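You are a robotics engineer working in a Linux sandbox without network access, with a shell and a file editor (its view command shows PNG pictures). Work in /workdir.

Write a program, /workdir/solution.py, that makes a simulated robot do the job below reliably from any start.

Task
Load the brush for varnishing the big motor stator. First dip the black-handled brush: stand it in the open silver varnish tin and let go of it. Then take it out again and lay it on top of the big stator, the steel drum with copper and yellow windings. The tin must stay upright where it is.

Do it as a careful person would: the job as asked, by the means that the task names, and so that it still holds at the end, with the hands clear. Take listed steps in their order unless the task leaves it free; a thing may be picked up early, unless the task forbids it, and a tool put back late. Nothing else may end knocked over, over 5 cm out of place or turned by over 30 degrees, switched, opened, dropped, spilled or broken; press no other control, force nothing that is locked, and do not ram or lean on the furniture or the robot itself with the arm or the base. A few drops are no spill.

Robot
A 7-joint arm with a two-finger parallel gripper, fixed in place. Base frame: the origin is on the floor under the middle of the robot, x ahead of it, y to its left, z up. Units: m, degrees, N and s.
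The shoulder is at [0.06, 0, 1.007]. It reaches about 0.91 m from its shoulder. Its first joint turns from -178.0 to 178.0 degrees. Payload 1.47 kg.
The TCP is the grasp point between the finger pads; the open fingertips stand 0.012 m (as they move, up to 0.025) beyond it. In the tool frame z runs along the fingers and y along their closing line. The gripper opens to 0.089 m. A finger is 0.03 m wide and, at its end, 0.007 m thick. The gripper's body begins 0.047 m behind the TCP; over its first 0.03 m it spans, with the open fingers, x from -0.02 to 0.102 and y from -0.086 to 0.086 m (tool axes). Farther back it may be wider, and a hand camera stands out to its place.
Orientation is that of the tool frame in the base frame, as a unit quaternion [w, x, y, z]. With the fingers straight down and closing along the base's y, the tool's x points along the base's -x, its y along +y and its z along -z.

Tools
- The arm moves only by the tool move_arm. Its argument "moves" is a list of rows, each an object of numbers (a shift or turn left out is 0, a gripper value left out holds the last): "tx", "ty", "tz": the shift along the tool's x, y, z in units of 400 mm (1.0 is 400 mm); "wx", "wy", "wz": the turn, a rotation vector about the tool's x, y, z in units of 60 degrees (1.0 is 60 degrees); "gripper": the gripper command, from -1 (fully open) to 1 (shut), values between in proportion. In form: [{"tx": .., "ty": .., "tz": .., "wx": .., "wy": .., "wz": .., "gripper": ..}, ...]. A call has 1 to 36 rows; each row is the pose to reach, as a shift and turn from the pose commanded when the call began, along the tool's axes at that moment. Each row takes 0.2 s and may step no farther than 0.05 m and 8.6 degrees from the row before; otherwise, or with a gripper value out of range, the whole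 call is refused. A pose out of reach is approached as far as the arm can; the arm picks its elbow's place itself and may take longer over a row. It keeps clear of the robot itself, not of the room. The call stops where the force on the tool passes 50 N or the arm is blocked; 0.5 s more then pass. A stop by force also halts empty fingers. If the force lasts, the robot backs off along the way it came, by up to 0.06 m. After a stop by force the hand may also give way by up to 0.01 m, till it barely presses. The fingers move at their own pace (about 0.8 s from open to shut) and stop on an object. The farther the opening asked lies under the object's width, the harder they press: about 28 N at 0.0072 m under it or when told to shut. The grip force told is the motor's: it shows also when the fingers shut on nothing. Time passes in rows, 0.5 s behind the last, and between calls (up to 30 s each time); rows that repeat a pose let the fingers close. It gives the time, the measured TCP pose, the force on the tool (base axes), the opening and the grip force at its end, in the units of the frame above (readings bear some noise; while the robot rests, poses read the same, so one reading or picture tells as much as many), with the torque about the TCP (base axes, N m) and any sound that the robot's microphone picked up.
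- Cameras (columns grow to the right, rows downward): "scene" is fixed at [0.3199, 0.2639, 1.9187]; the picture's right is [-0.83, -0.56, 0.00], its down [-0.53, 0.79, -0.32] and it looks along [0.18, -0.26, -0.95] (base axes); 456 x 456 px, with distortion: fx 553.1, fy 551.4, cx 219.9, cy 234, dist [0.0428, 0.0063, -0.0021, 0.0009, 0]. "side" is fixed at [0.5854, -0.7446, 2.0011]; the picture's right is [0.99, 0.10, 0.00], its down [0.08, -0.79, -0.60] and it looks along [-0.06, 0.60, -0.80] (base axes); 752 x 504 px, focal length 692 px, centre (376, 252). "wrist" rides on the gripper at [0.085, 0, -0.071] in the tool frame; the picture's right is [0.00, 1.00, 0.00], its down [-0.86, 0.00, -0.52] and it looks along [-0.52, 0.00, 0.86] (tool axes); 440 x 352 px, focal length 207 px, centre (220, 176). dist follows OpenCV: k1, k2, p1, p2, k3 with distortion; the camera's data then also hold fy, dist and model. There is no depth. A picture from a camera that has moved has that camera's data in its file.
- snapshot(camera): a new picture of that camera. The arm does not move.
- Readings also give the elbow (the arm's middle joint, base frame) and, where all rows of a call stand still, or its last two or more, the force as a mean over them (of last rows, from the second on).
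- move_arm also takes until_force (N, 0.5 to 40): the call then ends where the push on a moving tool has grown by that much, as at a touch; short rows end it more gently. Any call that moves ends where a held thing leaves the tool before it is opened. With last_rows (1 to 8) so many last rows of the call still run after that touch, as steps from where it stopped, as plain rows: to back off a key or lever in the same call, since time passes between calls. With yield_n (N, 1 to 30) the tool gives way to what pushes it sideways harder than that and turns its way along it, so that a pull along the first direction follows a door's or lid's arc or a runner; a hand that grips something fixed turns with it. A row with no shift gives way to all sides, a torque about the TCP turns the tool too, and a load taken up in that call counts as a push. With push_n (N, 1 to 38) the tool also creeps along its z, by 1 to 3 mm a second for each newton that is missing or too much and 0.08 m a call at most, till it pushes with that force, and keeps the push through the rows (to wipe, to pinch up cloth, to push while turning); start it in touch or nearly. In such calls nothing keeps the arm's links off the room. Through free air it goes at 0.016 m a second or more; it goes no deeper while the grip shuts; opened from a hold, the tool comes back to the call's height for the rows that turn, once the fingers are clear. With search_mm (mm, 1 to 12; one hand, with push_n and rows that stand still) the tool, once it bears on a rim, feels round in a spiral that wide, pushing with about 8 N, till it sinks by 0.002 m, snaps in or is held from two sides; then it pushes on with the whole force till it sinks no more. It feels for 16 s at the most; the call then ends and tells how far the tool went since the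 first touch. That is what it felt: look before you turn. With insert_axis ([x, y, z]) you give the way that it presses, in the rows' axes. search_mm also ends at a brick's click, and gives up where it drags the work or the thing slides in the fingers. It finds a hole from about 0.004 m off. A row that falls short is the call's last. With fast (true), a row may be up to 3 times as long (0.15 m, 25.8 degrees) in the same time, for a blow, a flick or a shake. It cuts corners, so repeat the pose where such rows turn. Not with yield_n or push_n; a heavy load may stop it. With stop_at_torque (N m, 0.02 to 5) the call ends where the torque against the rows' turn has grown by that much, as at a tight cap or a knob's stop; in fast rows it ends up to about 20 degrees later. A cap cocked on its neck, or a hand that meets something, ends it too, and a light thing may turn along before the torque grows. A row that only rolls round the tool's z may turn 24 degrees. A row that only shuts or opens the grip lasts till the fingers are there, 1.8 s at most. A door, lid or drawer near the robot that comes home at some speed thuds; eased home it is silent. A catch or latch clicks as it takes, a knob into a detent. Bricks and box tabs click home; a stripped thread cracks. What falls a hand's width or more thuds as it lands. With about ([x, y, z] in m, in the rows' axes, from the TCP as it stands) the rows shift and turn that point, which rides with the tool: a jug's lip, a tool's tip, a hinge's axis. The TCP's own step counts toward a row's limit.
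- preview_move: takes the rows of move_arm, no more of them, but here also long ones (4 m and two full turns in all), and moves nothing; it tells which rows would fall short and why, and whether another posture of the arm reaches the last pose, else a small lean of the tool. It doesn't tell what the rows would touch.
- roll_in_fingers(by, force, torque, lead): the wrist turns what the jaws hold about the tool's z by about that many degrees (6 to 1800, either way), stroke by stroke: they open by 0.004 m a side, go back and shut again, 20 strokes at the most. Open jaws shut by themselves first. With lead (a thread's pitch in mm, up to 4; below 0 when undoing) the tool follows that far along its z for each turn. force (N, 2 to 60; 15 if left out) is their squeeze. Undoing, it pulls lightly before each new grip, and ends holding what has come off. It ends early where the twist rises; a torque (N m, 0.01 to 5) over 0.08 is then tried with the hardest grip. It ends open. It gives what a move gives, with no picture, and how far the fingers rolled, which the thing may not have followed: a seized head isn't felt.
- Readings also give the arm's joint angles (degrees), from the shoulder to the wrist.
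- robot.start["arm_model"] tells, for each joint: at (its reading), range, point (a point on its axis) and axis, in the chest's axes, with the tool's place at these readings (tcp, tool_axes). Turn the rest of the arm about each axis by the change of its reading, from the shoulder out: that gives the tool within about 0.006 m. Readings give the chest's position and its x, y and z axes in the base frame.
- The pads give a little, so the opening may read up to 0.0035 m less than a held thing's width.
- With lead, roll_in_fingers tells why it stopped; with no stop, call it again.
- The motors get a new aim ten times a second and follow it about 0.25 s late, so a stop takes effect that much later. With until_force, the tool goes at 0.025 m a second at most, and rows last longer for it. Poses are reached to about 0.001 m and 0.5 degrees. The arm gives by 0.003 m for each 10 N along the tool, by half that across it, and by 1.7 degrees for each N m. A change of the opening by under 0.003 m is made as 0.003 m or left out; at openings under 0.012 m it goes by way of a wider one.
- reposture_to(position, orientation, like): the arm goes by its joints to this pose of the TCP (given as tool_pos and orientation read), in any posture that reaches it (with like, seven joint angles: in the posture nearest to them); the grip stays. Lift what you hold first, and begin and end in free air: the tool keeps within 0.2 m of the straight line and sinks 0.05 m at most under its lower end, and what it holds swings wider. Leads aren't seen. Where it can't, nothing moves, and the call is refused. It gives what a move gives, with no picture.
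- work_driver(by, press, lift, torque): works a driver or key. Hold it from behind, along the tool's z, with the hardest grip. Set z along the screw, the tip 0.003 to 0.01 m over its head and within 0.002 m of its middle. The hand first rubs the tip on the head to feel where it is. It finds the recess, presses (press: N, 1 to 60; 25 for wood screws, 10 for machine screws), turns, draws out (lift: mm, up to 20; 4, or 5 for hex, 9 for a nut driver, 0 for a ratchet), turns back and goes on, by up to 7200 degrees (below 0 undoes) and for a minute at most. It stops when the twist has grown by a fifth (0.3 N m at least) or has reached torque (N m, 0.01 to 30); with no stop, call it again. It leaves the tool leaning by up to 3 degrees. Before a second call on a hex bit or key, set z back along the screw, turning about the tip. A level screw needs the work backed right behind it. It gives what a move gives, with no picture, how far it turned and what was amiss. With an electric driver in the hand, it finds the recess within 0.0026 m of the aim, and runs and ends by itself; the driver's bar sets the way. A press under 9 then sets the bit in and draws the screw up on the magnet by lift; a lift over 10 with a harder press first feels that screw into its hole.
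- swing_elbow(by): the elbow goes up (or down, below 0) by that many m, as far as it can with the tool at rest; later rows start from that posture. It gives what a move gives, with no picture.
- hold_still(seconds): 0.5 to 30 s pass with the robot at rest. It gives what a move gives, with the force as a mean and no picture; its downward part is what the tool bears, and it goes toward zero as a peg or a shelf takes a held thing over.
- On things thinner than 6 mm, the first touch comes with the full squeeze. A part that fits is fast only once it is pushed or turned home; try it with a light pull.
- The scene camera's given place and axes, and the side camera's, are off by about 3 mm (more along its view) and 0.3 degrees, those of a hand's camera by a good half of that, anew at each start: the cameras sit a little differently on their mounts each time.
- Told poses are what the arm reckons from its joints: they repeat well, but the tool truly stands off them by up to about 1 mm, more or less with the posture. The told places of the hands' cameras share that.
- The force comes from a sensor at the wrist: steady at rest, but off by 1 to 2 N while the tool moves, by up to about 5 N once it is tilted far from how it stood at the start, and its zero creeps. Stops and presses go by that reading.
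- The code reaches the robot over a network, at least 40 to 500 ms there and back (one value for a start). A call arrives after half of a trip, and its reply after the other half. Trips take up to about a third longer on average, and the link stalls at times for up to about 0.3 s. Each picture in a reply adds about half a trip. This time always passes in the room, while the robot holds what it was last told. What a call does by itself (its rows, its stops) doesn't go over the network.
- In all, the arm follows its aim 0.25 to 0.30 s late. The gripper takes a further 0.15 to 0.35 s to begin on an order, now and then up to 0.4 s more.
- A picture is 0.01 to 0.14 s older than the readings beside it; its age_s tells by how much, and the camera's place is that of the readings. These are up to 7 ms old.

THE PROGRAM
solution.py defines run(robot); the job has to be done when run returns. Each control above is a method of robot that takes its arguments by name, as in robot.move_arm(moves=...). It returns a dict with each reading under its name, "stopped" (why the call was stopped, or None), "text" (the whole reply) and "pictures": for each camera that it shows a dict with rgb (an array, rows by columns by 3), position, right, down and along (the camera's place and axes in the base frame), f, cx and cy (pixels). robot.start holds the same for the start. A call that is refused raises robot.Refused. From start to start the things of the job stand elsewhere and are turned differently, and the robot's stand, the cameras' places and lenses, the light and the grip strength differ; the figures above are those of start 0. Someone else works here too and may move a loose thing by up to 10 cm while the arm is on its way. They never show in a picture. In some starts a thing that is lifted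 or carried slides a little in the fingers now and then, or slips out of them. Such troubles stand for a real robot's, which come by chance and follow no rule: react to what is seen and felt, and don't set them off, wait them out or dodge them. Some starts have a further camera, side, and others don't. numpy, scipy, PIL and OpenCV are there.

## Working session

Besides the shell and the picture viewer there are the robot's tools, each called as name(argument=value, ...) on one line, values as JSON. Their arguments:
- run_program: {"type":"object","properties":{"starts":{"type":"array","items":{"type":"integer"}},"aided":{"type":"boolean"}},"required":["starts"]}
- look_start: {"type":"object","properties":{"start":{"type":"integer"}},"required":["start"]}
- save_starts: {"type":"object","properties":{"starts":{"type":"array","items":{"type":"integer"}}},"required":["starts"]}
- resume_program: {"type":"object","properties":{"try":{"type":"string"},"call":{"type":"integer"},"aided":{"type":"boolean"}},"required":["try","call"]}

Start 0 reads:
t: 0.0
tool_pos: [0.3145, -0.0608, 1.1995]
orientation: [0.0, -0.001, 1.0, 0.0]
ft_force: [0.0, 0.0, 0.0]
ft_torque: [0.0, 0.0, 0.0]
gripper_width: 0.0887
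finger_force: 0.1
joint angles: [-81.0, -47.7, 30.0, 106.6, 24.1, 114.9, 130.9]
elbow: [0.057, 0.188, 1.238]
chest position: [0.0, 0.0, 1.007]
chest axes: [[1.0, 0.0004, 0.0], [-0.0004, 1.0, 0.0], [0.0, 0.0, 1.0]]
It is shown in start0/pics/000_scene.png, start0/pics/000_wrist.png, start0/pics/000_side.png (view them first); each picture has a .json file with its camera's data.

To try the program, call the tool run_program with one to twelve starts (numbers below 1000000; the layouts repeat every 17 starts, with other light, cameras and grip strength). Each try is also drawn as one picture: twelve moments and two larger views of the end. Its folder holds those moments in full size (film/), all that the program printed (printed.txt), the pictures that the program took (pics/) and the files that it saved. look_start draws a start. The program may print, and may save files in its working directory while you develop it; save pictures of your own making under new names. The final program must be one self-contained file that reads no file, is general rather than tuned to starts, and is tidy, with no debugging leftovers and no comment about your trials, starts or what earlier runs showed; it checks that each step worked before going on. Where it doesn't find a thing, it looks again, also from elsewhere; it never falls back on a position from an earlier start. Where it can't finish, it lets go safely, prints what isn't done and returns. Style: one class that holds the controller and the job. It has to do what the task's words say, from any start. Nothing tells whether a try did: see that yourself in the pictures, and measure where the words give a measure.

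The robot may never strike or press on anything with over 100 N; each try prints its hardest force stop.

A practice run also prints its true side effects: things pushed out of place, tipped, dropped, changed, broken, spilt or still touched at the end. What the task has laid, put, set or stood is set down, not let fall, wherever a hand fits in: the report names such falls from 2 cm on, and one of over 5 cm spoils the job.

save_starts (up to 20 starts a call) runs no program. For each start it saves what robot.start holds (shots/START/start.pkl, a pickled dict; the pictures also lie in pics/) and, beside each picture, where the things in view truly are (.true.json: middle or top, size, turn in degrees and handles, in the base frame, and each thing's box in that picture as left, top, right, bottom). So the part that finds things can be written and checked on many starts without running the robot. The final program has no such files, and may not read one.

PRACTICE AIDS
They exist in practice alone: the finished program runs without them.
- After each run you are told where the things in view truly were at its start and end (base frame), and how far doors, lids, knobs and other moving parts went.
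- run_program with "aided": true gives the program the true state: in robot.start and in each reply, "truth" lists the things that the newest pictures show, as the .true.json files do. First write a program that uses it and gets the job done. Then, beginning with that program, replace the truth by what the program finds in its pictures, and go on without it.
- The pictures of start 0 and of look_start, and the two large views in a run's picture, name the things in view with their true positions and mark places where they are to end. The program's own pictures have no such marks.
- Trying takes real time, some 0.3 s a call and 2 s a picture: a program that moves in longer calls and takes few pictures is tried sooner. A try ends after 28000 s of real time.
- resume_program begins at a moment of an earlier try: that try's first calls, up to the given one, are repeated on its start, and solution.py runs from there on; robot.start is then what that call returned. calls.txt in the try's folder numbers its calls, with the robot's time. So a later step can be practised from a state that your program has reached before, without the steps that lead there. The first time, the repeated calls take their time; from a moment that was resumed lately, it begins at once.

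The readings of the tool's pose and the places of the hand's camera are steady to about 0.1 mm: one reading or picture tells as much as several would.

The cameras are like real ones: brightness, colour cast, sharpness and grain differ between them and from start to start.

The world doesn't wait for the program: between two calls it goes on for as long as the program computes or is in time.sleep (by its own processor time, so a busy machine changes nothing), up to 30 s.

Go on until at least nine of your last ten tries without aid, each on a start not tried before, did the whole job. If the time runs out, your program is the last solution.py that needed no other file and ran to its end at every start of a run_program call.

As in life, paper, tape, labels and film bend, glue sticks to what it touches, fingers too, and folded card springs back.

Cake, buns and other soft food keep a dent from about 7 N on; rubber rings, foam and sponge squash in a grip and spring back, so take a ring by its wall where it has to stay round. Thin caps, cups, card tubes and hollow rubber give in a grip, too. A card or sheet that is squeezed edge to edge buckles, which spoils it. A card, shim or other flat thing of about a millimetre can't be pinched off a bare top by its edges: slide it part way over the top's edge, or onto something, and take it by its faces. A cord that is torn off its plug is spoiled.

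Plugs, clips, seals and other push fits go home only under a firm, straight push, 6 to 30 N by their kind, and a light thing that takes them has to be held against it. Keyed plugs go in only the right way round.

```bash
cd /workdir; ls -laR . | head -50; for f in start0/pics/*.json; do echo $f; cat $f; echo; done; nproc; free -g; python3 -V; pip list 2>/dev/null
```

```text
.:
total 16
drwxr-xr-x  4 agent agent 4096 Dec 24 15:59 .
drwxr-xr-x 22 root  root  4096 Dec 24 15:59 ..
drwxr-xr-x  2 agent agent 4096 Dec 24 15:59 pics
drwxr-xr-x  3 agent agent 4096 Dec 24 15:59 start0

./pics:
total 8
drwxr-xr-x 2 agent agent 4096 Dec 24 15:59 .
drwxr-xr-x 4 agent agent 4096 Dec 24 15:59 ..

./start0:
total 12
drwxr-xr-x 3 agent agent 4096 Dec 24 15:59 .
drwxr-xr-x 4 agent agent 4096 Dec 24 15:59 ..
drwxr-xr-x 2 agent agent 4096 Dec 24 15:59 pics

./start0/pics:
total 1172
drwxr-xr-x 2 agent agent   4096 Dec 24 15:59 .
drwxr-xr-x 3 agent agent   4096 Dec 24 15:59 ..
-rw-r--r-- 1 agent agent    277 Jan  1  1970 000_scene.json
-rw-r--r-- 1 agent agent 325208 Jan  1  1970 000_scene.png
-rw-r--r-- 1 agent agent    195 Jan  1  1970 000_side.json
-rw-r--r-- 1 agent agent 623556 Jan  1  1970 000_side.png
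-rw-r--r-- 1 agent agent    197 Jan  1  1970 000_wrist.json
-rw-r--r-- 1 agent agent 222724 Jan  1  1970 000_wrist.png
start0/pics/000_scene.json
{"position": [0.3199, 0.2639, 1.9187], "right": [-0.8302, -0.5575, 0.0], "down": [-0.5285, 0.7869, -0.3185], "along": [0.1776, -0.2644, -0.9479], "f": 553.1, "cx": 219.9, "cy": 234.0, "fy": 551.4, "dist": [0.0428, 0.0063, -0.0021, 0.0009, 0], "model": "radial", "age_s": 0.113}
start0/pics/000_side.json
{"position": [0.5854, -0.7446, 2.0011], "right": [0.995, 0.1001, 0.0], "down": [0.08, -0.7948, -0.6016], "along": [-0.0602, 0.5986, -0.7988], "f": 692.4, "cx": 376.0, "cy": 252.0, "age_s": 0.098}
start0/pics/000_wrist.json
{"position": [0.2291, -0.0614, 1.2709], "right": [-0.0005, 1.0, 0.0013], "down": [0.8558, -0.0002, 0.5173], "along": [0.5173, 0.0014, -0.8558], "f": 207.0, "cx": 220.0, "cy": 176.0, "age_s": 0.035}
2
               total        used        free      shared  buff/cache   available
Mem:               3           0           3           0           0           3
Swap:              0           0           0
Python 3.13.15
```

View /workdir/start0/pics/000_scene.png

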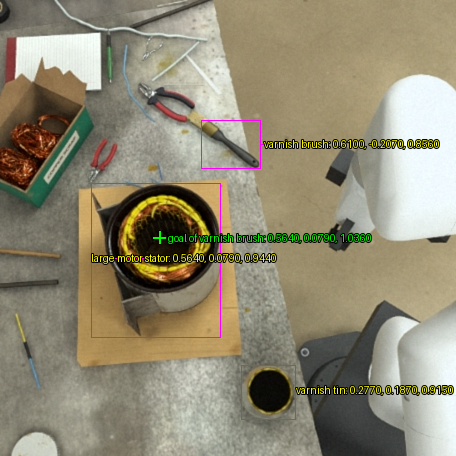

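View /workdir/start0/pics/000_wrist.png

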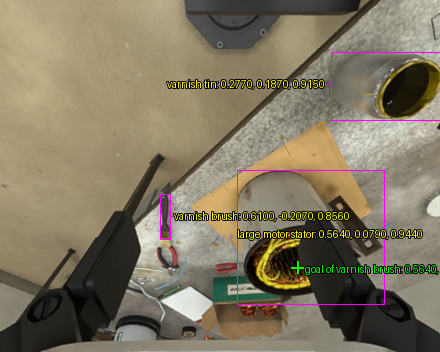

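View /workdir/start0/pics/000_side.png

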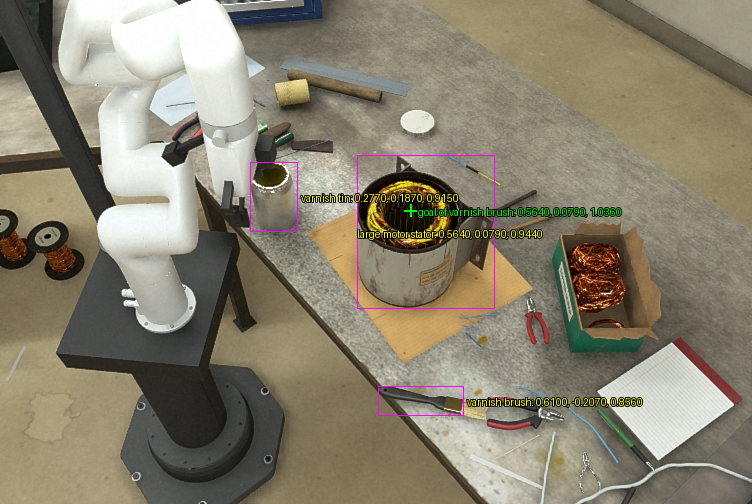

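save_starts(starts=[0,1,2,3,4,5,6,7,8,9,10,11,12,13,14,15,16])

```text
shots/0: start.pkl, pics/000_scene.true.json, pics/000_wrist.true.json, pics/000_side.true.json
shots/1: start.pkl, pics/000_scene.true.json, pics/000_wrist.true.json, pics/000_side.true.json
shots/2: start.pkl, pics/000_scene.true.json, pics/000_wrist.true.json, pics/000_side.true.json
shots/3: start.pkl, pics/000_scene.true.json, pics/000_wrist.true.json, pics/000_side.true.json
shots/4: start.pkl, pics/000_scene.true.json, pics/000_wrist.true.json, pics/000_side.true.json
shots/5: start.pkl, pics/000_scene.true.json, pics/000_wrist.true.json, pics/000_side.true.json
shots/6: start.pkl, pics/000_scene.true.json, pics/000_wrist.true.json, pics/000_side.true.json
shots/7: start.pkl, pics/000_scene.true.json, pics/000_wrist.true.json, pics/000_side.true.json
shots/8: start.pkl, pics/000_scene.true.json, pics/000_wrist.true.json, pics/000_side.true.json
shots/9: start.pkl, pics/000_scene.true.json, pics/000_wrist.true.json, pics/000_side.true.json
shots/10: start.pkl, pics/000_scene.true.json, pics/000_wrist.true.json, pics/000_side.true.json
shots/11: start.pkl, pics/000_scene.true.json, pics/000_wrist.true.json, pics/000_side.true.json
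shots/12: start.pkl, pics/000_scene.true.json, pics/000_wrist.true.json, pics/000_side.true.json
shots/13: start.pkl, pics/000_scene.true.json, pics/000_wrist.true.json, pics/000_side.true.json
shots/14: start.pkl, pics/000_scene.true.json, pics/000_wrist.true.json, pics/000_side.true.json
shots/15: start.pkl, pics/000_scene.true.json, pics/000_wrist.true.json, pics/000_side.true.json
shots/16: start.pkl, pics/000_scene.true.json, pics/000_wrist.true.json, pics/000_side.true.json
```

```bash
cd /workdir; python3 -c "
import numpy, scipy, cv2, PIL
print(numpy.__version__, scipy.__version__, cv2.__version__, PIL.__version__)"; python3 -c "import matplotlib; print(matplotlib.__version__)"; python3 -c "import sklearn" ; python3 -c "import torch"; which gcc g++; python3 -c "help('modules')" 2>/dev/null | head -120
```

```text
2.3.5 1.16.1 4.12.0 12.3.0

Please wait a moment while I gather a list of all available modules...

OpenGL              _stat               fcntl               readline
PIL                 _statistics         filecmp             reprlib
__future__          _string             fileinput           resource
__hello__           _strptime           fnmatch             rlcompleter
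__phello__          _struct             fractions           robot_link
_abc                _suggestions        fsspec              runpy
_aix_support        _symtable           ftplib              sched
_android_support    _sysconfig          functools           scipy
_apple_support      _sysconfigdata__linux_x86_64-linux-gnu gc                  secrets
_ast                _testbuffer         genericpath         select
_asyncio            _testcapi           getopt              selectors
_bisect             _testclinic         getpass             shelve
_blake2             _testclinic_limited gettext             shlex
_bz2                _testexternalinspection glfw                shutil
_codecs             _testimportmultiple glob                signal
_codecs_cn          _testinternalcapi   graphlib            site
_codecs_hk          _testlimitedcapi    grp                 smtplib
_codecs_iso2022     _testmultiphase     gzip                socket
_codecs_jp          _testsinglephase    hashlib             socketserver
_codecs_kr          _thread             heapq               sqlite3
_codecs_tw          _threading_local    hmac                sre_compile
_collections        _tokenize           html                sre_constants
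_collections_abc    _tracemalloc        http                sre_parse
_colorize           _typing             idlelib             ssl
_compat_pickle      _uuid               imaplib             stat
_compression        _warnings           importlib           statistics
_contextvars        _weakref            importlib_resources string
_csv                _weakrefset         inspect             stringprep
_ctypes             _xxtestfuzz         io                  struct
_ctypes_test        _zoneinfo           ipaddress           subprocess
_curses             abc                 itertools           symtable
_curses_panel       absl                json                sys
_datetime           antigravity         keyword             sysconfig
_dbm                argparse            linecache           syslog
_decimal            array               locale              tabnanny
_elementtree        ast                 logging             tarfile
_functools          asyncio             lzma                tempfile
_gdbm               atexit              mailbox             termios
_hashlib            base64              marshal             test
_heapq              bdb                 math                textwrap
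_imp                binascii            mimetypes           this
_interpchannels     bisect              mmap                threading
_interpqueues       builtins            modulefinder        time
_interpreters       bz2                 mujoco              timeit
_io                 cProfile            multiprocessing     tkinter
_ios_support        calendar            netrc               token
_json               cmath               ntpath              tokenize
_locale             cmd                 nturl2path          tomllib
_lsprof             code                numbers             trace
_lzma               codecs              numpy               traceback
_markupbase         codeop              opcode              tracemalloc
_md5                collections         operator            tty
_multibytecodec     colorsys            optparse            turtle
_multiprocessing    compileall          os                  turtledemo
_opcode             concurrent          pathlib             types
_opcode_metadata    configparser        pdb                 typing
_operator           contextlib          pickle              typing_extensions
_osx_support        contextvars         pickletools         unicodedata
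_pickle             copy                pkgutil             unittest
_posixshmem         copyreg             platform            urllib
_posixsubprocess    csv                 plistlib            uuid
_py_abc             ctypes              poplib              venv
_pydatetime         curses              posix               warnings
_pydecimal          cv2                 posixpath           wave
_pyio               dataclasses         pprint              weakref
_pylong             datetime            profile             webbrowser
_pyrepl             dbm                 pstats              wsgiref
_queue              decimal             pty                 xml
_random             difflib             pwd                 xmlrpc
_sha1               dis                 py_compile          xxlimited
_sha2               doctest             pyclbr              xxlimited_35
_sha3               email               pydoc               xxsubtype
_signal             encodings           pydoc_data          zipapp
_sitebuiltins       ensurepip           pyexpat             zipfile
_socket             enum                queue               zipimport
_sqlite3            errno               quopri              zipp
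_sre                etils               random              zlib
_ssl                faulthandler        re                  zoneinfo

Enter any module name to get more help.  Or, type "modules spam" to search
for modules whose name or summary contain the string "spam".
Traceback (most recent call last):
  File "<string>", line 1, in <module>
    import matplotlib; print(matplotlib.__version__)
    ^^^^^^^^^^^^^^^^^
ModuleNotFoundError: No module named 'matplotlib'
Traceback (most recent call last):
  File "<string>", line 1, in <module>
    import sklearn
ModuleNotFoundError: No module named 'sklearn'
Traceback (most recent call last):
  File "<string>", line 1, in <module>
    import torch
ModuleNotFoundError: No module named 'torch'
which: no gcc in (/usr/local/sbin:/usr/local/bin:/usr/sbin:/usr/bin:/sbin:/bin)
which: no g++ in (/usr/local/sbin:/usr/local/bin:/usr/sbin:/usr/bin:/sbin:/bin)
```

```bash
cd /workdir; ls -R shots/0; cat shots/0/pics/*.true.json; echo; python3 -c "
import pickle, numpy as np
s=pickle.load(open('shots/0/start.pkl','rb'))
def show(x,ind=0):
    for k,v in x.items():
        if isinstance(v,dict): print(' '*ind,k,':'); show(v,ind+2)
        elif isinstance(v,np.ndarray) and v.size>30: print(' '*ind,k,v.shape,v.dtype)
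        else: print(' '*ind,k,repr(v))
show(s)
"
```

```text
shots/0:
pics
start.pkl

shots/0/pics:
000_scene.json
000_scene.png
000_scene.true.json
000_side.json
000_side.png
000_side.true.json
000_wrist.json
000_wrist.png
000_wrist.true.json
{"time_s": 0.0, "things": [{"name": "varnish brush", "centre": [0.61, -0.207, 0.856], "size": [0.151, 0.027, 0.012], "yaw": -7.0, "tilt": 4, "foot_top_z": [0.849, 0.863], "box": [201, 120, 260, 168]}, {"name": "large motor stator", "centre": [0.564, 0.079, 0.944], "size": [0.242, 0.193, 0.182], "yaw": -38.0, "tilt": 0, "foot_top_z": [0.853, 1.035], "box": [91, 183, 220, 337]}, {"name": "varnish tin", "centre": [0.277, 0.187, 0.915], "size": [0.087, 0.087, 0.13], "yaw": -113.0, "tilt": 0, "foot_top_z": [0.85, 0.98], "box": [241, 365, 295, 419]}]}{"time_s": 0.0, "things": [{"name": "varnish brush", "centre": [0.61, -0.207, 0.856], "size": [0.151, 0.027, 0.012], "yaw": -7.0, "tilt": 4, "foot_top_z": [0.849, 0.863], "box": [378, 386, 463, 415]}, {"name": "large motor stator", "centre": [0.564, 0.079, 0.944], "size": [0.242, 0.193, 0.182], "yaw": -38.0, "tilt": 0, "foot_top_z": [0.853, 1.035], "box": [357, 155, 494, 308]}, {"name": "varnish tin", "centre": [0.277, 0.187, 0.915], "size": [0.087, 0.087, 0.13], "yaw": -113.0, "tilt": 0, "foot_top_z": [0.85, 0.98], "box": [250, 162, 297, 231]}]}{"time_s": 0.0, "things": [{"name": "varnish brush", "centre": [0.61, -0.207, 0.856], "size": [0.151, 0.027, 0.012], "yaw": -7.0, "tilt": 4, "foot_top_z": [0.849, 0.863], "box": [160, 194, 170, 239]}, {"name": "large motor stator", "centre": [0.564, 0.079, 0.944], "size": [0.242, 0.193, 0.182], "yaw": -38.0, "tilt": 0, "foot_top_z": [0.853, 1.035], "box": [237, 170, 384, 304]}, {"name": "varnish tin", "centre": [0.277, 0.187, 0.915], "size": [0.087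, 0.087, 0.13], "yaw": -113.0, "tilt": 0, "foot_top_z": [0.85, 0.98], "box": [331, 52, 440, 120]}]}
 stopped None
 text 't: 0.0\ntool_pos: [0.3145, -0.0608, 1.1995]\norientation: [0.0, -0.001, 1.0, 0.0]\nft_force: [0.0, 0.0, 0.0]\nft_torque: [0.0, 0.0, 0.0]\ngripper_width: 0.0887\nfinger_force: 0.1\njoint angles: [-81.0, -47.7, 30.0, 106.6, 24.1, 114.9, 130.9]\nelbow: [0.057, 0.188, 1.238]\nchest position: [0.0, 0.0, 1.007]\nchest axes: [[1.0, 0.0004, 0.0], [-0.0004, 1.0, 0.0], [0.0, 0.0, 1.0]]'
 t 0.0
 tool_pos [0.3145, -0.0608, 1.1995]
 orientation [0.0, -0.001, 1.0, 0.0]
 ft_force [0.0, 0.0, 0.0]
 ft_torque [0.0, 0.0, 0.0]
 gripper_width 0.0887
 finger_force 0.1
 joint angles [-81.0, -47.7, 30.0, 106.6, 24.1, 114.9, 130.9]
 elbow [0.057, 0.188, 1.238]
 chest position [0.0, 0.0, 1.007]
 chest axes [[1.0, 0.0004, 0.0], [-0.0004, 1.0, 0.0], [0.0, 0.0, 1.0]]
 pictures :
   scene :
     position array([0.3199, 0.2639, 1.9187])
     right array([-0.8302, -0.5575,  0.    ])
     down array([-0.5285,  0.7869, -0.3185])
     along array([ 0.1776, -0.2644, -0.9479])
     f 553.1
     cx 219.9
     cy 234.0
     fy 551.4
     dist array([ 0.0428,  0.0063, -0.0021,  0.0009,  0.    ])
     model 'radial'
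     age_s 0.113
     rgb (456, 456, 3) uint8
   wrist :
     position array([ 0.2291, -0.0614,  1.2709])
     right array([-5.0e-04,  1.0e+00,  1.3e-03])
     down array([ 8.558e-01, -2.000e-04,  5.173e-01])
     along array([ 0.5173,  0.0014, -0.8558])
     f 207.0
     cx 220.0
     cy 176.0
     age_s 0.035
     rgb (352, 440, 3) uint8
   side :
     position array([ 0.5854, -0.7446,  2.0011])
     right array([0.995 , 0.1001, 0.    ])
     down array([ 0.08  , -0.7948, -0.6016])
     along array([-0.0602,  0.5986, -0.7988])
     f 692.4
     cx 376.0
     cy 252.0
     age_s 0.098
     rgb (504, 752, 3) uint8
 arm_model :
   at [-80.97, -47.66, 30.03, 106.58, 24.09, 114.9, 130.92]
   range [[-175.0, 175.0], [-116.0, 118.0], [-175.0, 175.0], [-3.0, 181.0], [-175.0, 175.0], [-95.0, 178.0], [-175.0, 175.0]]
   point [[0.06, 0.0, 0.0], [0.06, 0.0, 0.0], [0.026, 0.2139, 0.1974], [0.0568, 0.1878, 0.2309], [0.2648, -0.0036, 0.4393], [0.2648, -0.0036, 0.4393], [0.3146, -0.061, 0.3423]]
   axis [[0.0, 0.0, 1.0], [0.9876, 0.157, 0.0], [-0.1161, 0.73, 0.6736], [0.8021, 0.4689, -0.3699], [0.5946, -0.685, 0.421], [0.7551, 0.6556, 0.0002], [0.0002, 0.0002, -1.0]]
   slides [False, False, False, False, False, False, False]
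   tcp [0.3146, -0.061, 0.1925]
   tool_axes [[-1.0, -0.0009, -0.0002], [-0.0009, 1.0, 0.0002], [0.0002, 0.0002, -1.0]]
```

```bash
cd /workdir; mkdir -p dev; cat > dev/summ.py <<'E'
import pickle, json, numpy as np, glob, sys
for i in range(17):
    s=pickle.load(open(f'shots/{i}/start.pkl','rb'))
    th={}
    for f in glob.glob(f'shots/{i}/pics/*.true.json'):
        for t in json.load(open(f))['things']: th.setdefault(t['name'],t).setdefault('cams',[]).append(f.split('_')[-1][:-10])
    print(i,s['tool_pos'],s['orientation'],s['chest position'],s['joint angles'],list(s['pictures']))
    for c in ('scene','side'):
        if c in s['pictures']:
            p=s['pictures'][c]; print('   ',c,p['position'],p['along'],p['f'],p['rgb'].shape)
    for n,t in th.items(): print('    ',n,t['centre'],t['size'],t['yaw'],t['tilt'],t['foot_top_z'],t['cams'])
E
python3 dev/summ.py
python3 - <<'E'
import pickle, numpy as np, cv2
for cam,cols in (('scene',3),('wrist',3),('side',2)):
    ims=[]
    for i in range(17):
        s=pickle.load(open(f'/workdir/shots/{i}/start.pkl','rb'))
        im=s['pictures'][cam]['rgb'][:,:,::-1].copy()
        cv2.putText(im,str(i),(5,25),0,0.9,(0,0,255),2)
        ims.append(im)
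    H=max(i.shape[0] for i in ims);W=max(i.shape[1] for i in ims)
    n=cols*3
    for k in range(0,17,n):
        sheet=np.zeros((3*H,cols*W,3),np.uint8)
        for j,im in enumerate(ims[k:k+n]):
            sheet[(j//cols)*H:(j//cols)*H+im.shape[0],(j%cols)*W:(j%cols)*W+im.shape[1]]=im
        cv2.imwrite(f'/workdir/dev/sheet_{cam}_{k}.png',sheet)
E
```

```text
0 [0.3145, -0.0608, 1.1995] [0.0, -0.001, 1.0, 0.0] [0.0, 0.0, 1.007] [-81.0, -47.7, 30.0, 106.6, 24.1, 114.9, 130.9] ['scene', 'wrist', 'side']
    scene [0.3199 0.2639 1.9187] [ 0.1776 -0.2644 -0.9479] 553.1 (456, 456, 3)
    side [ 0.5854 -0.7446  2.0011] [-0.0602  0.5986 -0.7988] 692.4 (504, 752, 3)
     varnish brush [0.61, -0.207, 0.856] [0.151, 0.027, 0.012] -7.0 4 [0.849, 0.863] ['wrist', 'side', 'scene']
     large motor stator [0.564, 0.079, 0.944] [0.242, 0.193, 0.182] -38.0 0 [0.853, 1.035] ['wrist', 'side', 'scene']
     varnish tin [0.277, 0.187, 0.915] [0.087, 0.087, 0.13] -113.0 0 [0.85, 0.98] ['wrist', 'side', 'scene']
1 [0.2827, 0.2494, 1.2698] [0.0, 0.0, 1.0, 0.0] [-0.0001, -0.0002, 1.007] [47.6, -14.3, 0.5, 79.8, 0.1, 114.5, -131.9] ['scene', 'wrist', 'side']
    scene [0.3765 0.31   1.9027] [ 0.1782 -0.3373 -0.9244] 564.2 (456, 456, 3)
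    side [ 0.0988 -0.3335  1.7858] [ 0.4458  0.4146 -0.7933] 692.4 (504, 752, 3)
     varnish brush [0.668, -0.245, 0.856] [0.151, 0.027, 0.012] 23.0 4 [0.849, 0.863] ['wrist', 'side', 'scene']
     large motor stator [0.599, 0.044, 0.944] [0.242, 0.193, 0.182] -38.0 0 [0.853, 1.035] ['wrist', 'side', 'scene']
     varnish tin [0.314, 0.148, 0.915] [0.087, 0.087, 0.13] -120.0 0 [0.85, 0.98] ['wrist', 'side', 'scene']
     wire lacing hook [0.305, 0.315, 0.855] [0.223, 0.035, 0.01] -149.0 0 [0.85, 0.861] ['wrist', 'side', 'scene']
     small screwdriver [0.242, 0.327, 0.86] [0.183, 0.021, 0.021] -133.0 22 [0.846, 0.874] ['wrist', 'side', 'scene']
     wooden tamping stick [0.235, 0.365, 0.861] [0.183, 0.034, 0.022] -127.0 8 [0.848, 0.874] ['wrist', 'side', 'scene']
     fibre slot drift [0.355, 0.369, 0.853] [0.099, 0.038, 0.006] 2.0 0 [0.85, 0.856] ['wrist', 'side', 'scene']
     gas lighter [0.206, 0.392, 0.855] [0.08, 0.022, 0.011] -133.0 3 [0.849, 0.861] ['wrist', 'side', 'scene']
2 [0.3048, 0.2277, 1.2296] [0.0, 0.0, 1.0, 0.0] [0.0001, 0.0002, 1.0069] [42.1, -19.1, 0.6, 91.9, 0.2, 107.2, -137.3] ['scene', 'wrist', 'side']
    scene [ 0.4071 -0.2569  1.8922] [-0.0434  0.2425 -0.9692] 476.2 (456, 456, 3)
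    side [0.6057 0.4875 1.7781] [-0.2871 -0.5176 -0.806 ] 692.4 (504, 752, 3)
     varnish brush [0.606, -0.252, 0.856] [0.151, 0.027, 0.012] 47.0 4 [0.849, 0.863] ['wrist', 'side', 'scene']
     large motor stator [0.528, 0.044, 0.944] [0.242, 0.193, 0.182] -38.0 0 [0.853, 1.035] ['wrist', 'side', 'scene']
     varnish tin [0.284, 0.163, 0.915] [0.087, 0.087, 0.13] 127.0 0 [0.85, 0.98] ['wrist', 'side', 'scene']
     wire lacing hook [0.235, 0.315, 0.855] [0.223, 0.035, 0.01] -149.0 0 [0.85, 0.861] ['wrist', 'side', 'scene']
     fibre slot drift [0.284, 0.369, 0.853] [0.099, 0.038, 0.006] 2.0 0 [0.85, 0.856] ['wrist', 'side', 'scene']
     small screwdriver [0.171, 0.327, 0.86] [0.183, 0.021, 0.021] -133.0 22 [0.846, 0.874] ['wrist', 'side', 'scene']
     wooden tamping stick [0.165, 0.365, 0.861] [0.183, 0.034, 0.022] -127.0 8 [0.848, 0.874] ['wrist', 'side', 'scene']Traceback (most recent call last):
  File "/workdir/dev/summ.py", line 11, in <module>
    for n,t in th.items(): print('    ',n,t['centre'],t['size'],t['yaw'],t['tilt'],t['foot_top_z'],t['cams'])
                                                      ~^^^^^^^^
KeyError: 'size'
```

```bash
cd /workdir; cat > dev/summ.py <<'E'
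import pickle, json, numpy as np, glob, sys
names=set()
for i in range(17):
    s=pickle.load(open(f'shots/{i}/start.pkl','rb'))
    th={}
    for f in glob.glob(f'shots/{i}/pics/*.true.json'):
        for t in json.load(open(f))['things']: th.setdefault(t['name'],t).setdefault('cams',[]).append(f.split('_')[-1][:-10])
    print(i,s['tool_pos'],s['orientation'],s['joint angles'])
    for c in ('scene','side'):
        if c in s['pictures']:
            p=s['pictures'][c]; print('   ',c,p['position'],p['along'],p['f'])
    for n,t in th.items():
        if n in ('varnish brush','large motor stator','varnish tin'): print('    ',n[-6:],t['centre'],t.get('size'),t.get('yaw'),t.get('tilt'),''.join(c[:2] for c in t['cams']))
        elif n not in names: names.add(n); print('   NEW',t)
E
python3 dev/summ.py
```

```text
0 [0.3145, -0.0608, 1.1995] [0.0, -0.001, 1.0, 0.0] [-81.0, -47.7, 30.0, 106.6, 24.1, 114.9, 130.9]
    scene [0.3199 0.2639 1.9187] [ 0.1776 -0.2644 -0.9479] 553.1
    side [ 0.5854 -0.7446  2.0011] [-0.0602  0.5986 -0.7988] 692.4
      brush [0.61, -0.207, 0.856] [0.151, 0.027, 0.012] -7.0 4 wrsisc
     stator [0.564, 0.079, 0.944] [0.242, 0.193, 0.182] -38.0 0 wrsisc
     sh tin [0.277, 0.187, 0.915] [0.087, 0.087, 0.13] -113.0 0 wrsisc
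1 [0.2827, 0.2494, 1.2698] [0.0, 0.0, 1.0, 0.0] [47.6, -14.3, 0.5, 79.8, 0.1, 114.5, -131.9]
    scene [0.3765 0.31   1.9027] [ 0.1782 -0.3373 -0.9244] 564.2
    side [ 0.0988 -0.3335  1.7858] [ 0.4458  0.4146 -0.7933] 692.4
      brush [0.668, -0.245, 0.856] [0.151, 0.027, 0.012] 23.0 4 wrsisc
     stator [0.599, 0.044, 0.944] [0.242, 0.193, 0.182] -38.0 0 wrsisc
     sh tin [0.314, 0.148, 0.915] [0.087, 0.087, 0.13] -120.0 0 wrsisc
   NEW {'name': 'wire lacing hook', 'centre': [0.305, 0.315, 0.855], 'size': [0.223, 0.035, 0.01], 'yaw': -149.0, 'tilt': 0, 'foot_top_z': [0.85, 0.861], 'box': [217, 54, 275, 143], 'cams': ['wrist', 'side', 'scene']}
   NEW {'name': 'small screwdriver', 'centre': [0.242, 0.327, 0.86], 'size': [0.183, 0.021, 0.021], 'yaw': -133.0, 'tilt': 22, 'foot_top_z': [0.846, 0.874], 'box': [224, 40, 286, 109], 'cams': ['wrist', 'side', 'scene']}
   NEW {'name': 'wooden tamping stick', 'centre': [0.235, 0.365, 0.861], 'size': [0.183, 0.034, 0.022], 'yaw': -127.0, 'tilt': 8, 'foot_top_z': [0.848, 0.874], 'box': [237, 35, 305, 100], 'cams': ['wrist', 'side', 'scene']}
   NEW {'name': 'fibre slot drift', 'centre': [0.355, 0.369, 0.853], 'size': [0.099, 0.038, 0.006], 'yaw': 2.0, 'tilt': 0, 'foot_top_z': [0.85, 0.856], 'box': [260, 106, 277, 147], 'cams': ['wrist', 'side', 'scene']}
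   NEW {'name': 'gas lighter', 'centre': [0.206, 0.392, 0.855], 'size': [0.08, 0.022, 0.011], 'yaw': -133.0, 'tilt': 3, 'foot_top_z': [0.849, 0.861], 'box': [276, 36, 306, 75], 'cams': ['wrist', 'side', 'scene']}
2 [0.3048, 0.2277, 1.2296] [0.0, 0.0, 1.0, 0.0] [42.1, -19.1, 0.6, 91.9, 0.2, 107.2, -137.3]
    scene [ 0.4071 -0.2569  1.8922] [-0.0434  0.2425 -0.9692] 476.2
    side [0.6057 0.4875 1.7781] [-0.2871 -0.5176 -0.806 ] 692.4
      brush [0.606, -0.252, 0.856] [0.151, 0.027, 0.012] 47.0 4 wrsisc
     stator [0.528, 0.044, 0.944] [0.242, 0.193, 0.182] -38.0 0 wrsisc
     sh tin [0.284, 0.163, 0.915] [0.087, 0.087, 0.13] 127.0 0 wrsisc
   NEW {'name': 'lighter button', 'centre': [0.114, 0.361, 0.855], 'moves': 'slides', 'axis': [0.69, 0.73, 0.0], 'now': -0.0, 'shut_open': [0.0, 0.004], 'cams': ['wrist', 'side', 'scene']}
3 [0.4293, 0.2309, 1.1923] [0.0, 0.0, 1.0, 0.0] [31.8, -3.2, 0.2, 83.0, 0.0, 100.2, -148.1]
    scene [ 0.3269 -0.1545  1.9071] [ 0.212  0.198 -0.957] 591.5
    side [ 0.9716 -0.0977  1.7849] [-0.5435  0.1174 -0.8312] 523.2
      brush [0.651, -0.192, 0.856] [0.151, 0.027, 0.012] 119.0 4 wrsisc
     stator [0.634, 0.079, 0.944] [0.242, 0.193, 0.182] -38.0 0 wrsisc
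     sh tin [0.332, 0.167, 0.915] [0.087, 0.087, 0.13] 98.0 0 wrsisc
   NEW {'name': 'cardboard sheet', 'centre': [0.656, 0.102, 0.852], 'size': [0.364, 0.31, 0.004], 'yaw': -52.0, 'tilt': 0, 'foot_top_z': [0.85, 0.853], 'box': [70, 100, 263, 231], 'cams': ['wrist', 'side', 'scene']}
4 [0.2259, 0.3513, 1.2317] [0.0, 0.0, 1.0, 0.0] [63.0, -8.7, 1.5, 81.8, 0.2, 106.9, -115.5]
    scene [0.6763 0.5122 1.9024] [-0.3177 -0.2312 -0.9196] 456.9
    side [ 0.6487 -0.328   2.0553] [-0.1765  0.5755 -0.7986] 692.4
      brush [0.678, 0.319, 0.856] [0.151, 0.027, 0.012] -176.0 4 wrsisc
     stator [0.442, 0.504, 0.944] [0.242, 0.193, 0.182] 7.0 0 wrsisc
     sh tin [0.171, 0.337, 0.915] [0.087, 0.087, 0.13] 91.0 0 wrsisc
5 [0.281, -0.2727, 1.1917] [0.0, -0.001, 1.0, 0.0] [-32.4, -20.2, -13.5, 99.1, -4.7, 100.5, 134.0]
    scene [0.0737 0.1376 2.2272] [ 0.3085 -0.13   -0.9423] 618.0
    side [0.6715 0.5817 1.674 ] [-0.2439 -0.686  -0.6856] 678.9
      brush [0.743, -0.252, 0.856] [0.151, 0.027, 0.012] 44.0 4 wrsiscTraceback (most recent call last):
  File "/workdir/dev/summ.py", line 13, in <module>
    if n in ('varnish brush','large motor stator','varnish tin'): print('    ',n[-6:],t['centre'],t.get('size'),t.get('yaw'),t.get('tilt'),''.join(c[:2] for c in t['cams']))
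                                                                                      ~^^^^^^^^^^
KeyError: 'centre'
```

View /workdir/dev/sheet_scene_0.png

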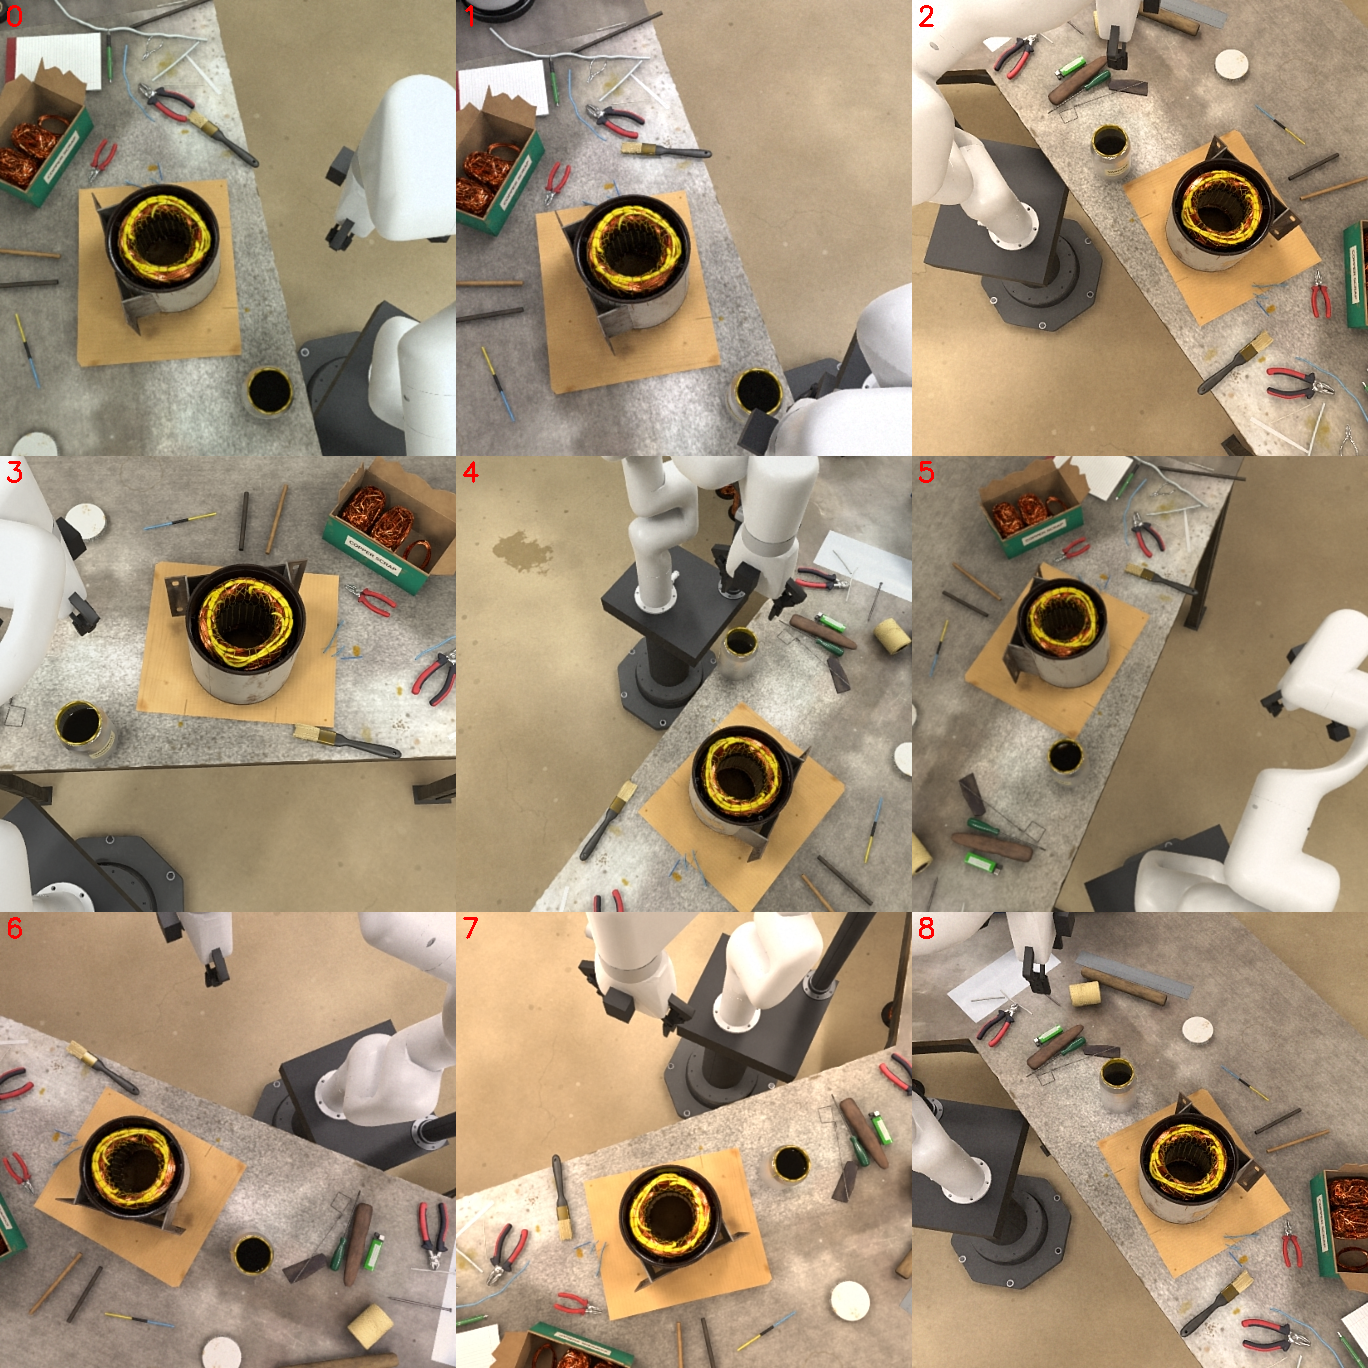

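View /workdir/dev/sheet_scene_9.png

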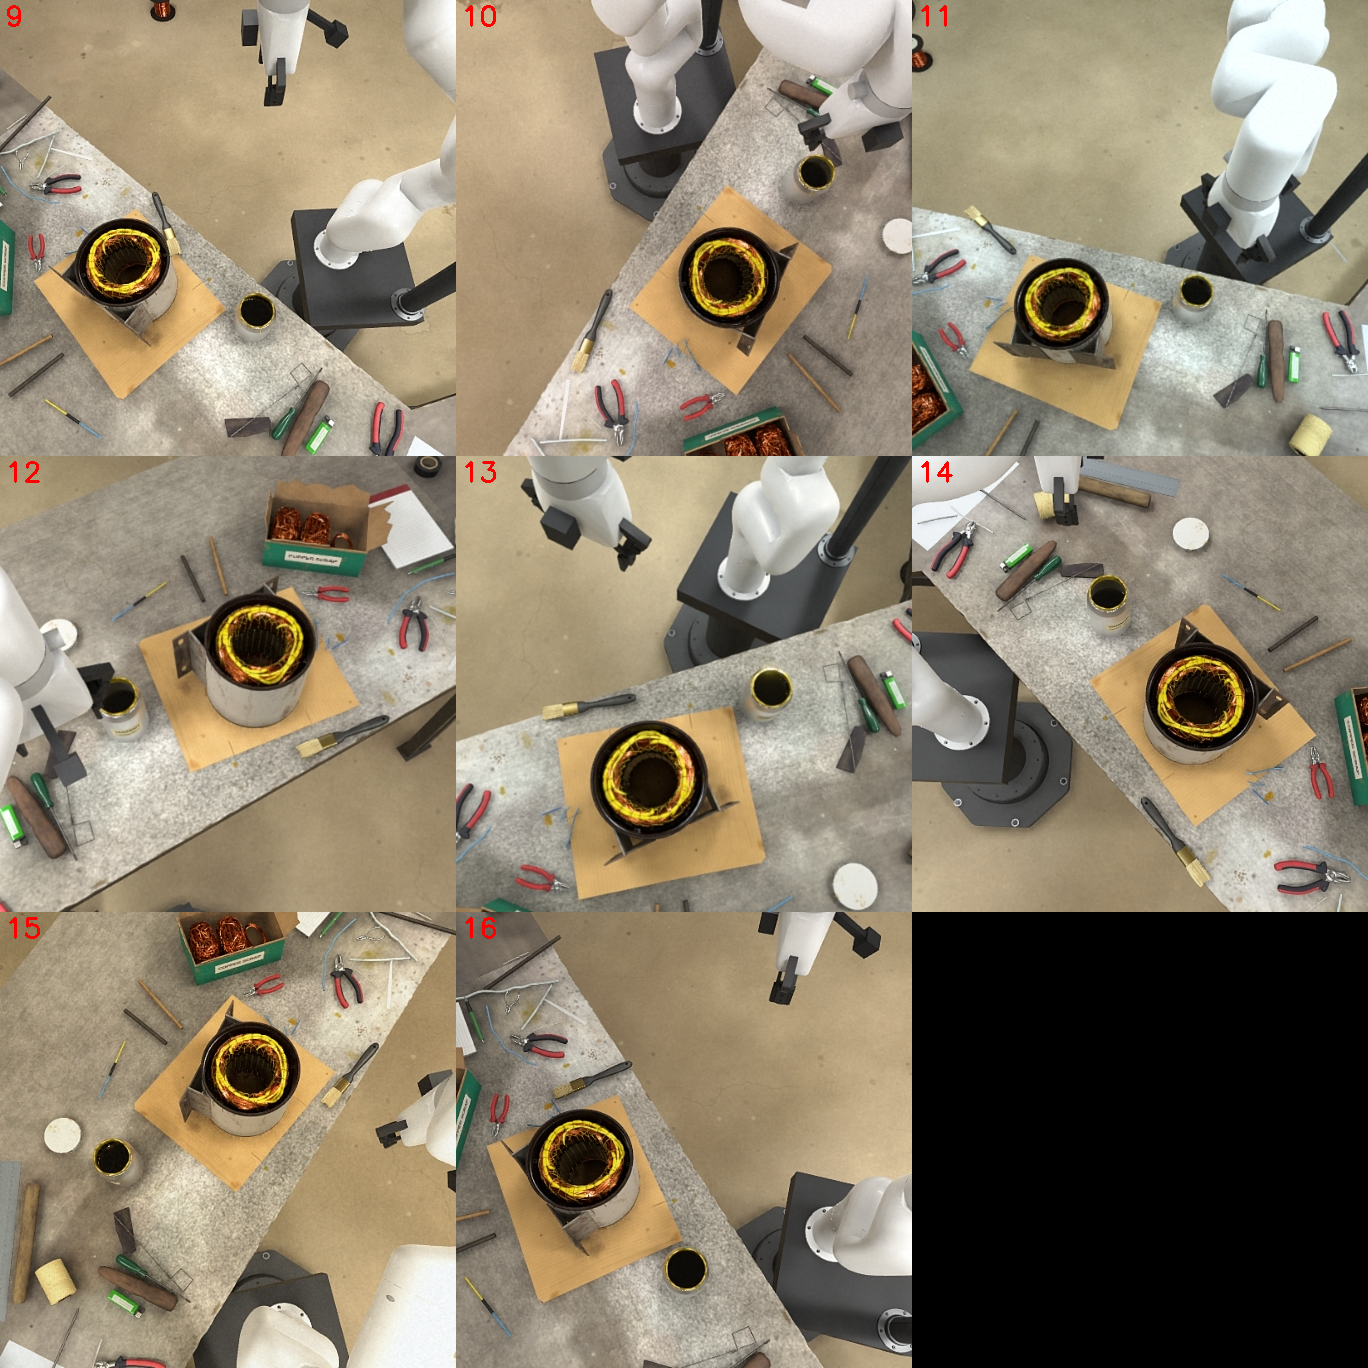

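```bash
cd /workdir; cat > dev/summ.py <<'E'
import pickle, json, numpy as np, glob, sys
names=set()
for i in range(5,17):
    s=pickle.load(open(f'shots/{i}/start.pkl','rb'))
    th={}
    for f in glob.glob(f'shots/{i}/pics/*.true.json'):
        for t in json.load(open(f))['things']:
            if 'centre' not in t:
                if t['name'] not in names: names.add(t['name']); print('ODD',t)
                continue
            th.setdefault(t['name'],t).setdefault('cams',[]).append(f.split('_')[-1][:-10])
    print(i,s['tool_pos'],s['orientation'],s['joint angles'],s['chest position'])
    for n,t in th.items():
        if n in ('varnish brush','large motor stator','varnish tin'): print('    ',n[-6:],t['centre'],t.get('size'),t.get('yaw'),t.get('tilt'),''.join(c[:2] for c in t['cams']))
        elif n not in names: names.add(n); print('   NEW',n,t.get('size'))
E
python3 dev/summ.py
cat > dev/crops.py <<'E'
import pickle, json, numpy as np, cv2, sys
name=sys.argv[1]; cam=sys.argv[2]; S=int(sys.argv[3]); 
ims=[]
for i in range(17):
    s=pickle.load(open(f'shots/{i}/start.pkl','rb'))
    for t in json.load(open(f'shots/{i}/pics/000_{cam}.true.json'))['things']:
        if t['name']==name and 'box' in t:
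            b=t['box']; cx,cy=(b[0]+b[2])/2,(b[1]+b[3])/2; r=max(b[2]-b[0],b[3]-b[1])*0.6+4
            k=S/2/r
            M=np.array([[k,0,S/2-k*cx],[0,k,S/2-k*cy]])
            im=cv2.warpAffine(s['pictures'][cam]['rgb'][:,:,::-1],M,(S,S),flags=cv2.INTER_CUBIC)
            cv2.putText(im,str(i),(5,20),0,0.7,(0,0,255),2); ims.append(im)
cols=6
while len(ims)%cols: ims.append(np.zeros_like(ims[0]))
cv2.imwrite('dev/crop.png' if len(sys.argv)<5 else sys.argv[4],np.vstack([np.hstack(ims[k:k+cols]) for k in range(0,len(ims),cols)]))
E
python3 dev/crops.py 'varnish tin' side 230 dev/c1.png; python3 dev/crops.py 'large motor stator' side 260 dev/c2.png
```

```text
ODD {'name': 'varnish tin', 'top': [0.397, 0.146, 0.854], 'size': [0.061, 0.061], 'yaw': -49.0}
5 [0.281, -0.2727, 1.1917] [0.0, -0.001, 1.0, 0.0] [-32.4, -20.2, -13.5, 99.1, -4.7, 100.5, 134.0] [0.0, -0.0, 1.0068]
      brush [0.743, -0.252, 0.856] [0.151, 0.027, 0.012] 44.0 4 wrsisc
     stator [0.67, 0.044, 0.944] [0.242, 0.193, 0.182] -38.0 0 wrsisc
6 [0.3173, -0.2302, 1.2285] [0.0, 0.001, 1.0, 0.0] [-32.4, -17.4, -6.8, 90.5, -2.1, 106.7, 140.5] [0.0002, -0.0001, 1.0071]
      brush [0.555, -0.227, 0.856] [0.151, 0.027, 0.012] -58.0 4 wrsisc
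     stator [0.564, 0.009, 0.944] [0.242, 0.193, 0.182] -38.0 0 wrsisc
7 [0.3818, -0.0875, 1.2517] [0.0, 0.0, 1.0, 0.0] [-41.9, -18.1, 18.6, 85.5, 6.1, 111.5, 158.0] [0.0002, 0.0, 1.0069]
      brush [0.679, -0.18, 0.856] [0.151, 0.027, 0.012] 35.0 4 wrsisc
     stator [0.634, 0.079, 0.944] [0.242, 0.193, 0.182] -38.0 0 wrsisc
8 [0.3049, 0.2661, 1.2636] [0.0, 0.001, 1.0, 0.0] [45.8, -10.0, 1.3, 76.8, 0.2, 113.1, -132.8] [-0.0001, -0.0001, 1.007]
      brush [0.689, -0.227, 0.856] [0.151, 0.027, 0.012] 47.0 4 wrsisc
     stator [0.599, 0.044, 0.944] [0.242, 0.193, 0.182] -38.0 0 wrsisc
     sh tin [0.421, 0.241, 0.915] [0.087, 0.087, 0.13] -23.0 0 wrsisc
   NEW wire lacing hook [0.223, 0.035, 0.01]
   NEW small screwdriver [0.183, 0.021, 0.021]
   NEW wooden tamping stick [0.183, 0.034, 0.022]
   NEW fibre slot drift [0.099, 0.038, 0.006]
   NEW gas lighter [0.08, 0.022, 0.011]
9 [0.2982, -0.1175, 1.2796] [0.0, -0.001, 1.0, 0.0] [-40.2, -25.0, 7.7, 86.2, 3.7, 118.6, 148.6] [0.0002, -0.0002, 1.0069]
      brush [0.54, -0.075, 0.856] [0.151, 0.027, 0.012] 108.0 7 wrsisc
     stator [0.599, 0.115, 0.944] [0.242, 0.193, 0.182] -38.0 0 wrsisc
10 [0.3605, 0.2299, 1.2629] [0.0, 0.001, 1.0, 0.0] [35.1, -6.7, 2.0, 73.6, 0.3, 113.1, -142.7] [0.0001, -0.0001, 1.0071]
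      brush [0.554, -0.247, 0.856] [0.151, 0.027, 0.012] -35.0 4 wrsisc
     stator [0.528, 0.044, 0.944] [0.242, 0.193, 0.182] -38.0 0 wrsisc
     sh tin [0.357, 0.279, 0.915] [0.087, 0.087, 0.13] -55.0 0 wrsisc
11 [0.3442, 0.1869, 1.2347] [0.0, 0.0, 1.0, 0.0] [61.3, -19.0, -19.7, 89.3, -6.6, 108.5, -139.5] [0.0, 0.0001, 1.007]
      brush [0.699, -0.23, 0.856] [0.151, 0.027, 0.012] -74.0 4 wrsisc
     stator [0.634, 0.079, 0.944] [0.242, 0.193, 0.182] -38.0 0 wrsisc
     sh tin [0.368, 0.192, 0.915] [0.087, 0.087, 0.13] 135.0 0 wrsisc
12 [0.3804, -0.0933, 1.238] [-0.001, 0.002, 1.0, 0.0] [-112.0, -44.5, 43.8, 86.0, 35.5, 123.7, 124.2] [-0.0001, 0.0, 1.0069]
      brush [0.268, -0.56, 0.856] [0.151, 0.027, 0.012] 82.0 4 wrsisc
     stator [0.454, -0.443, 0.944] [0.242, 0.193, 0.182] -84.0 0 wrsisc
     sh tin [0.506, -0.182, 0.915] [0.087, 0.087, 0.13] -7.0 0 wrsisc
   NEW lighter button None
13 [0.3623, -0.1491, 1.2593] [0.0, 0.0, 1.0, 0.0] [-38.2, -15.3, 8.6, 82.6, 2.5, 112.6, 151.1] [0.0, -0.0, 1.0072]
      brush [0.507, -0.13, 0.856] [0.151, 0.027, 0.012] -52.0 4 wrsisc
     stator [0.599, 0.044, 0.944] [0.242, 0.193, 0.182] -38.0 0 wrsisc
14 [0.3413, 0.2563, 1.2389] [0.001, -0.001, 1.0, 0.001] [43.3, -9.6, -0.8, 81.4, -0.1, 108.1, -137.6] [-0.0001, -0.0, 1.007]
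      brush [0.519, -0.216, 0.856] [0.151, 0.027, 0.012] -50.0 4 wrsisc
     stator [0.564, 0.009, 0.944] [0.242, 0.193, 0.182] -38.0 0 wrsisc
     sh tin [0.388, 0.221, 0.915] [0.087, 0.087, 0.13] 128.0 0 wrsisc
   NEW lacing twine roll [0.055, 0.055, 0.078]
15 [0.3871, -0.233, 1.1848] [0.001, 0.0, 1.0, 0.0] [-40.5, -10.6, 4.2, 92.1, 0.8, 98.4, 143.8] [-0.0, 0.0002, 1.007]
      brush [0.611, -0.296, 0.856] [0.151, 0.027, 0.012] 127.0 4 wrsisc
     stator [0.599, -0.027, 0.944] [0.242, 0.193, 0.182] -38.0 0 wrsisc
   NEW varnish brush bristles None
16 [0.3221, -0.262, 1.2542] [0.0, -0.001, 1.0, 0.0] [-12.6, -10.8, -26.1, 78.2, -5.1, 111.5, 139.8] [0.0001, 0.0001, 1.007]
      brush [0.659, -0.211, 0.856] [0.151, 0.027, 0.012] 39.0 4 wrsisc
     stator [0.599, 0.044, 0.944] [0.242, 0.193, 0.182] -38.0 0 wrsisc
```

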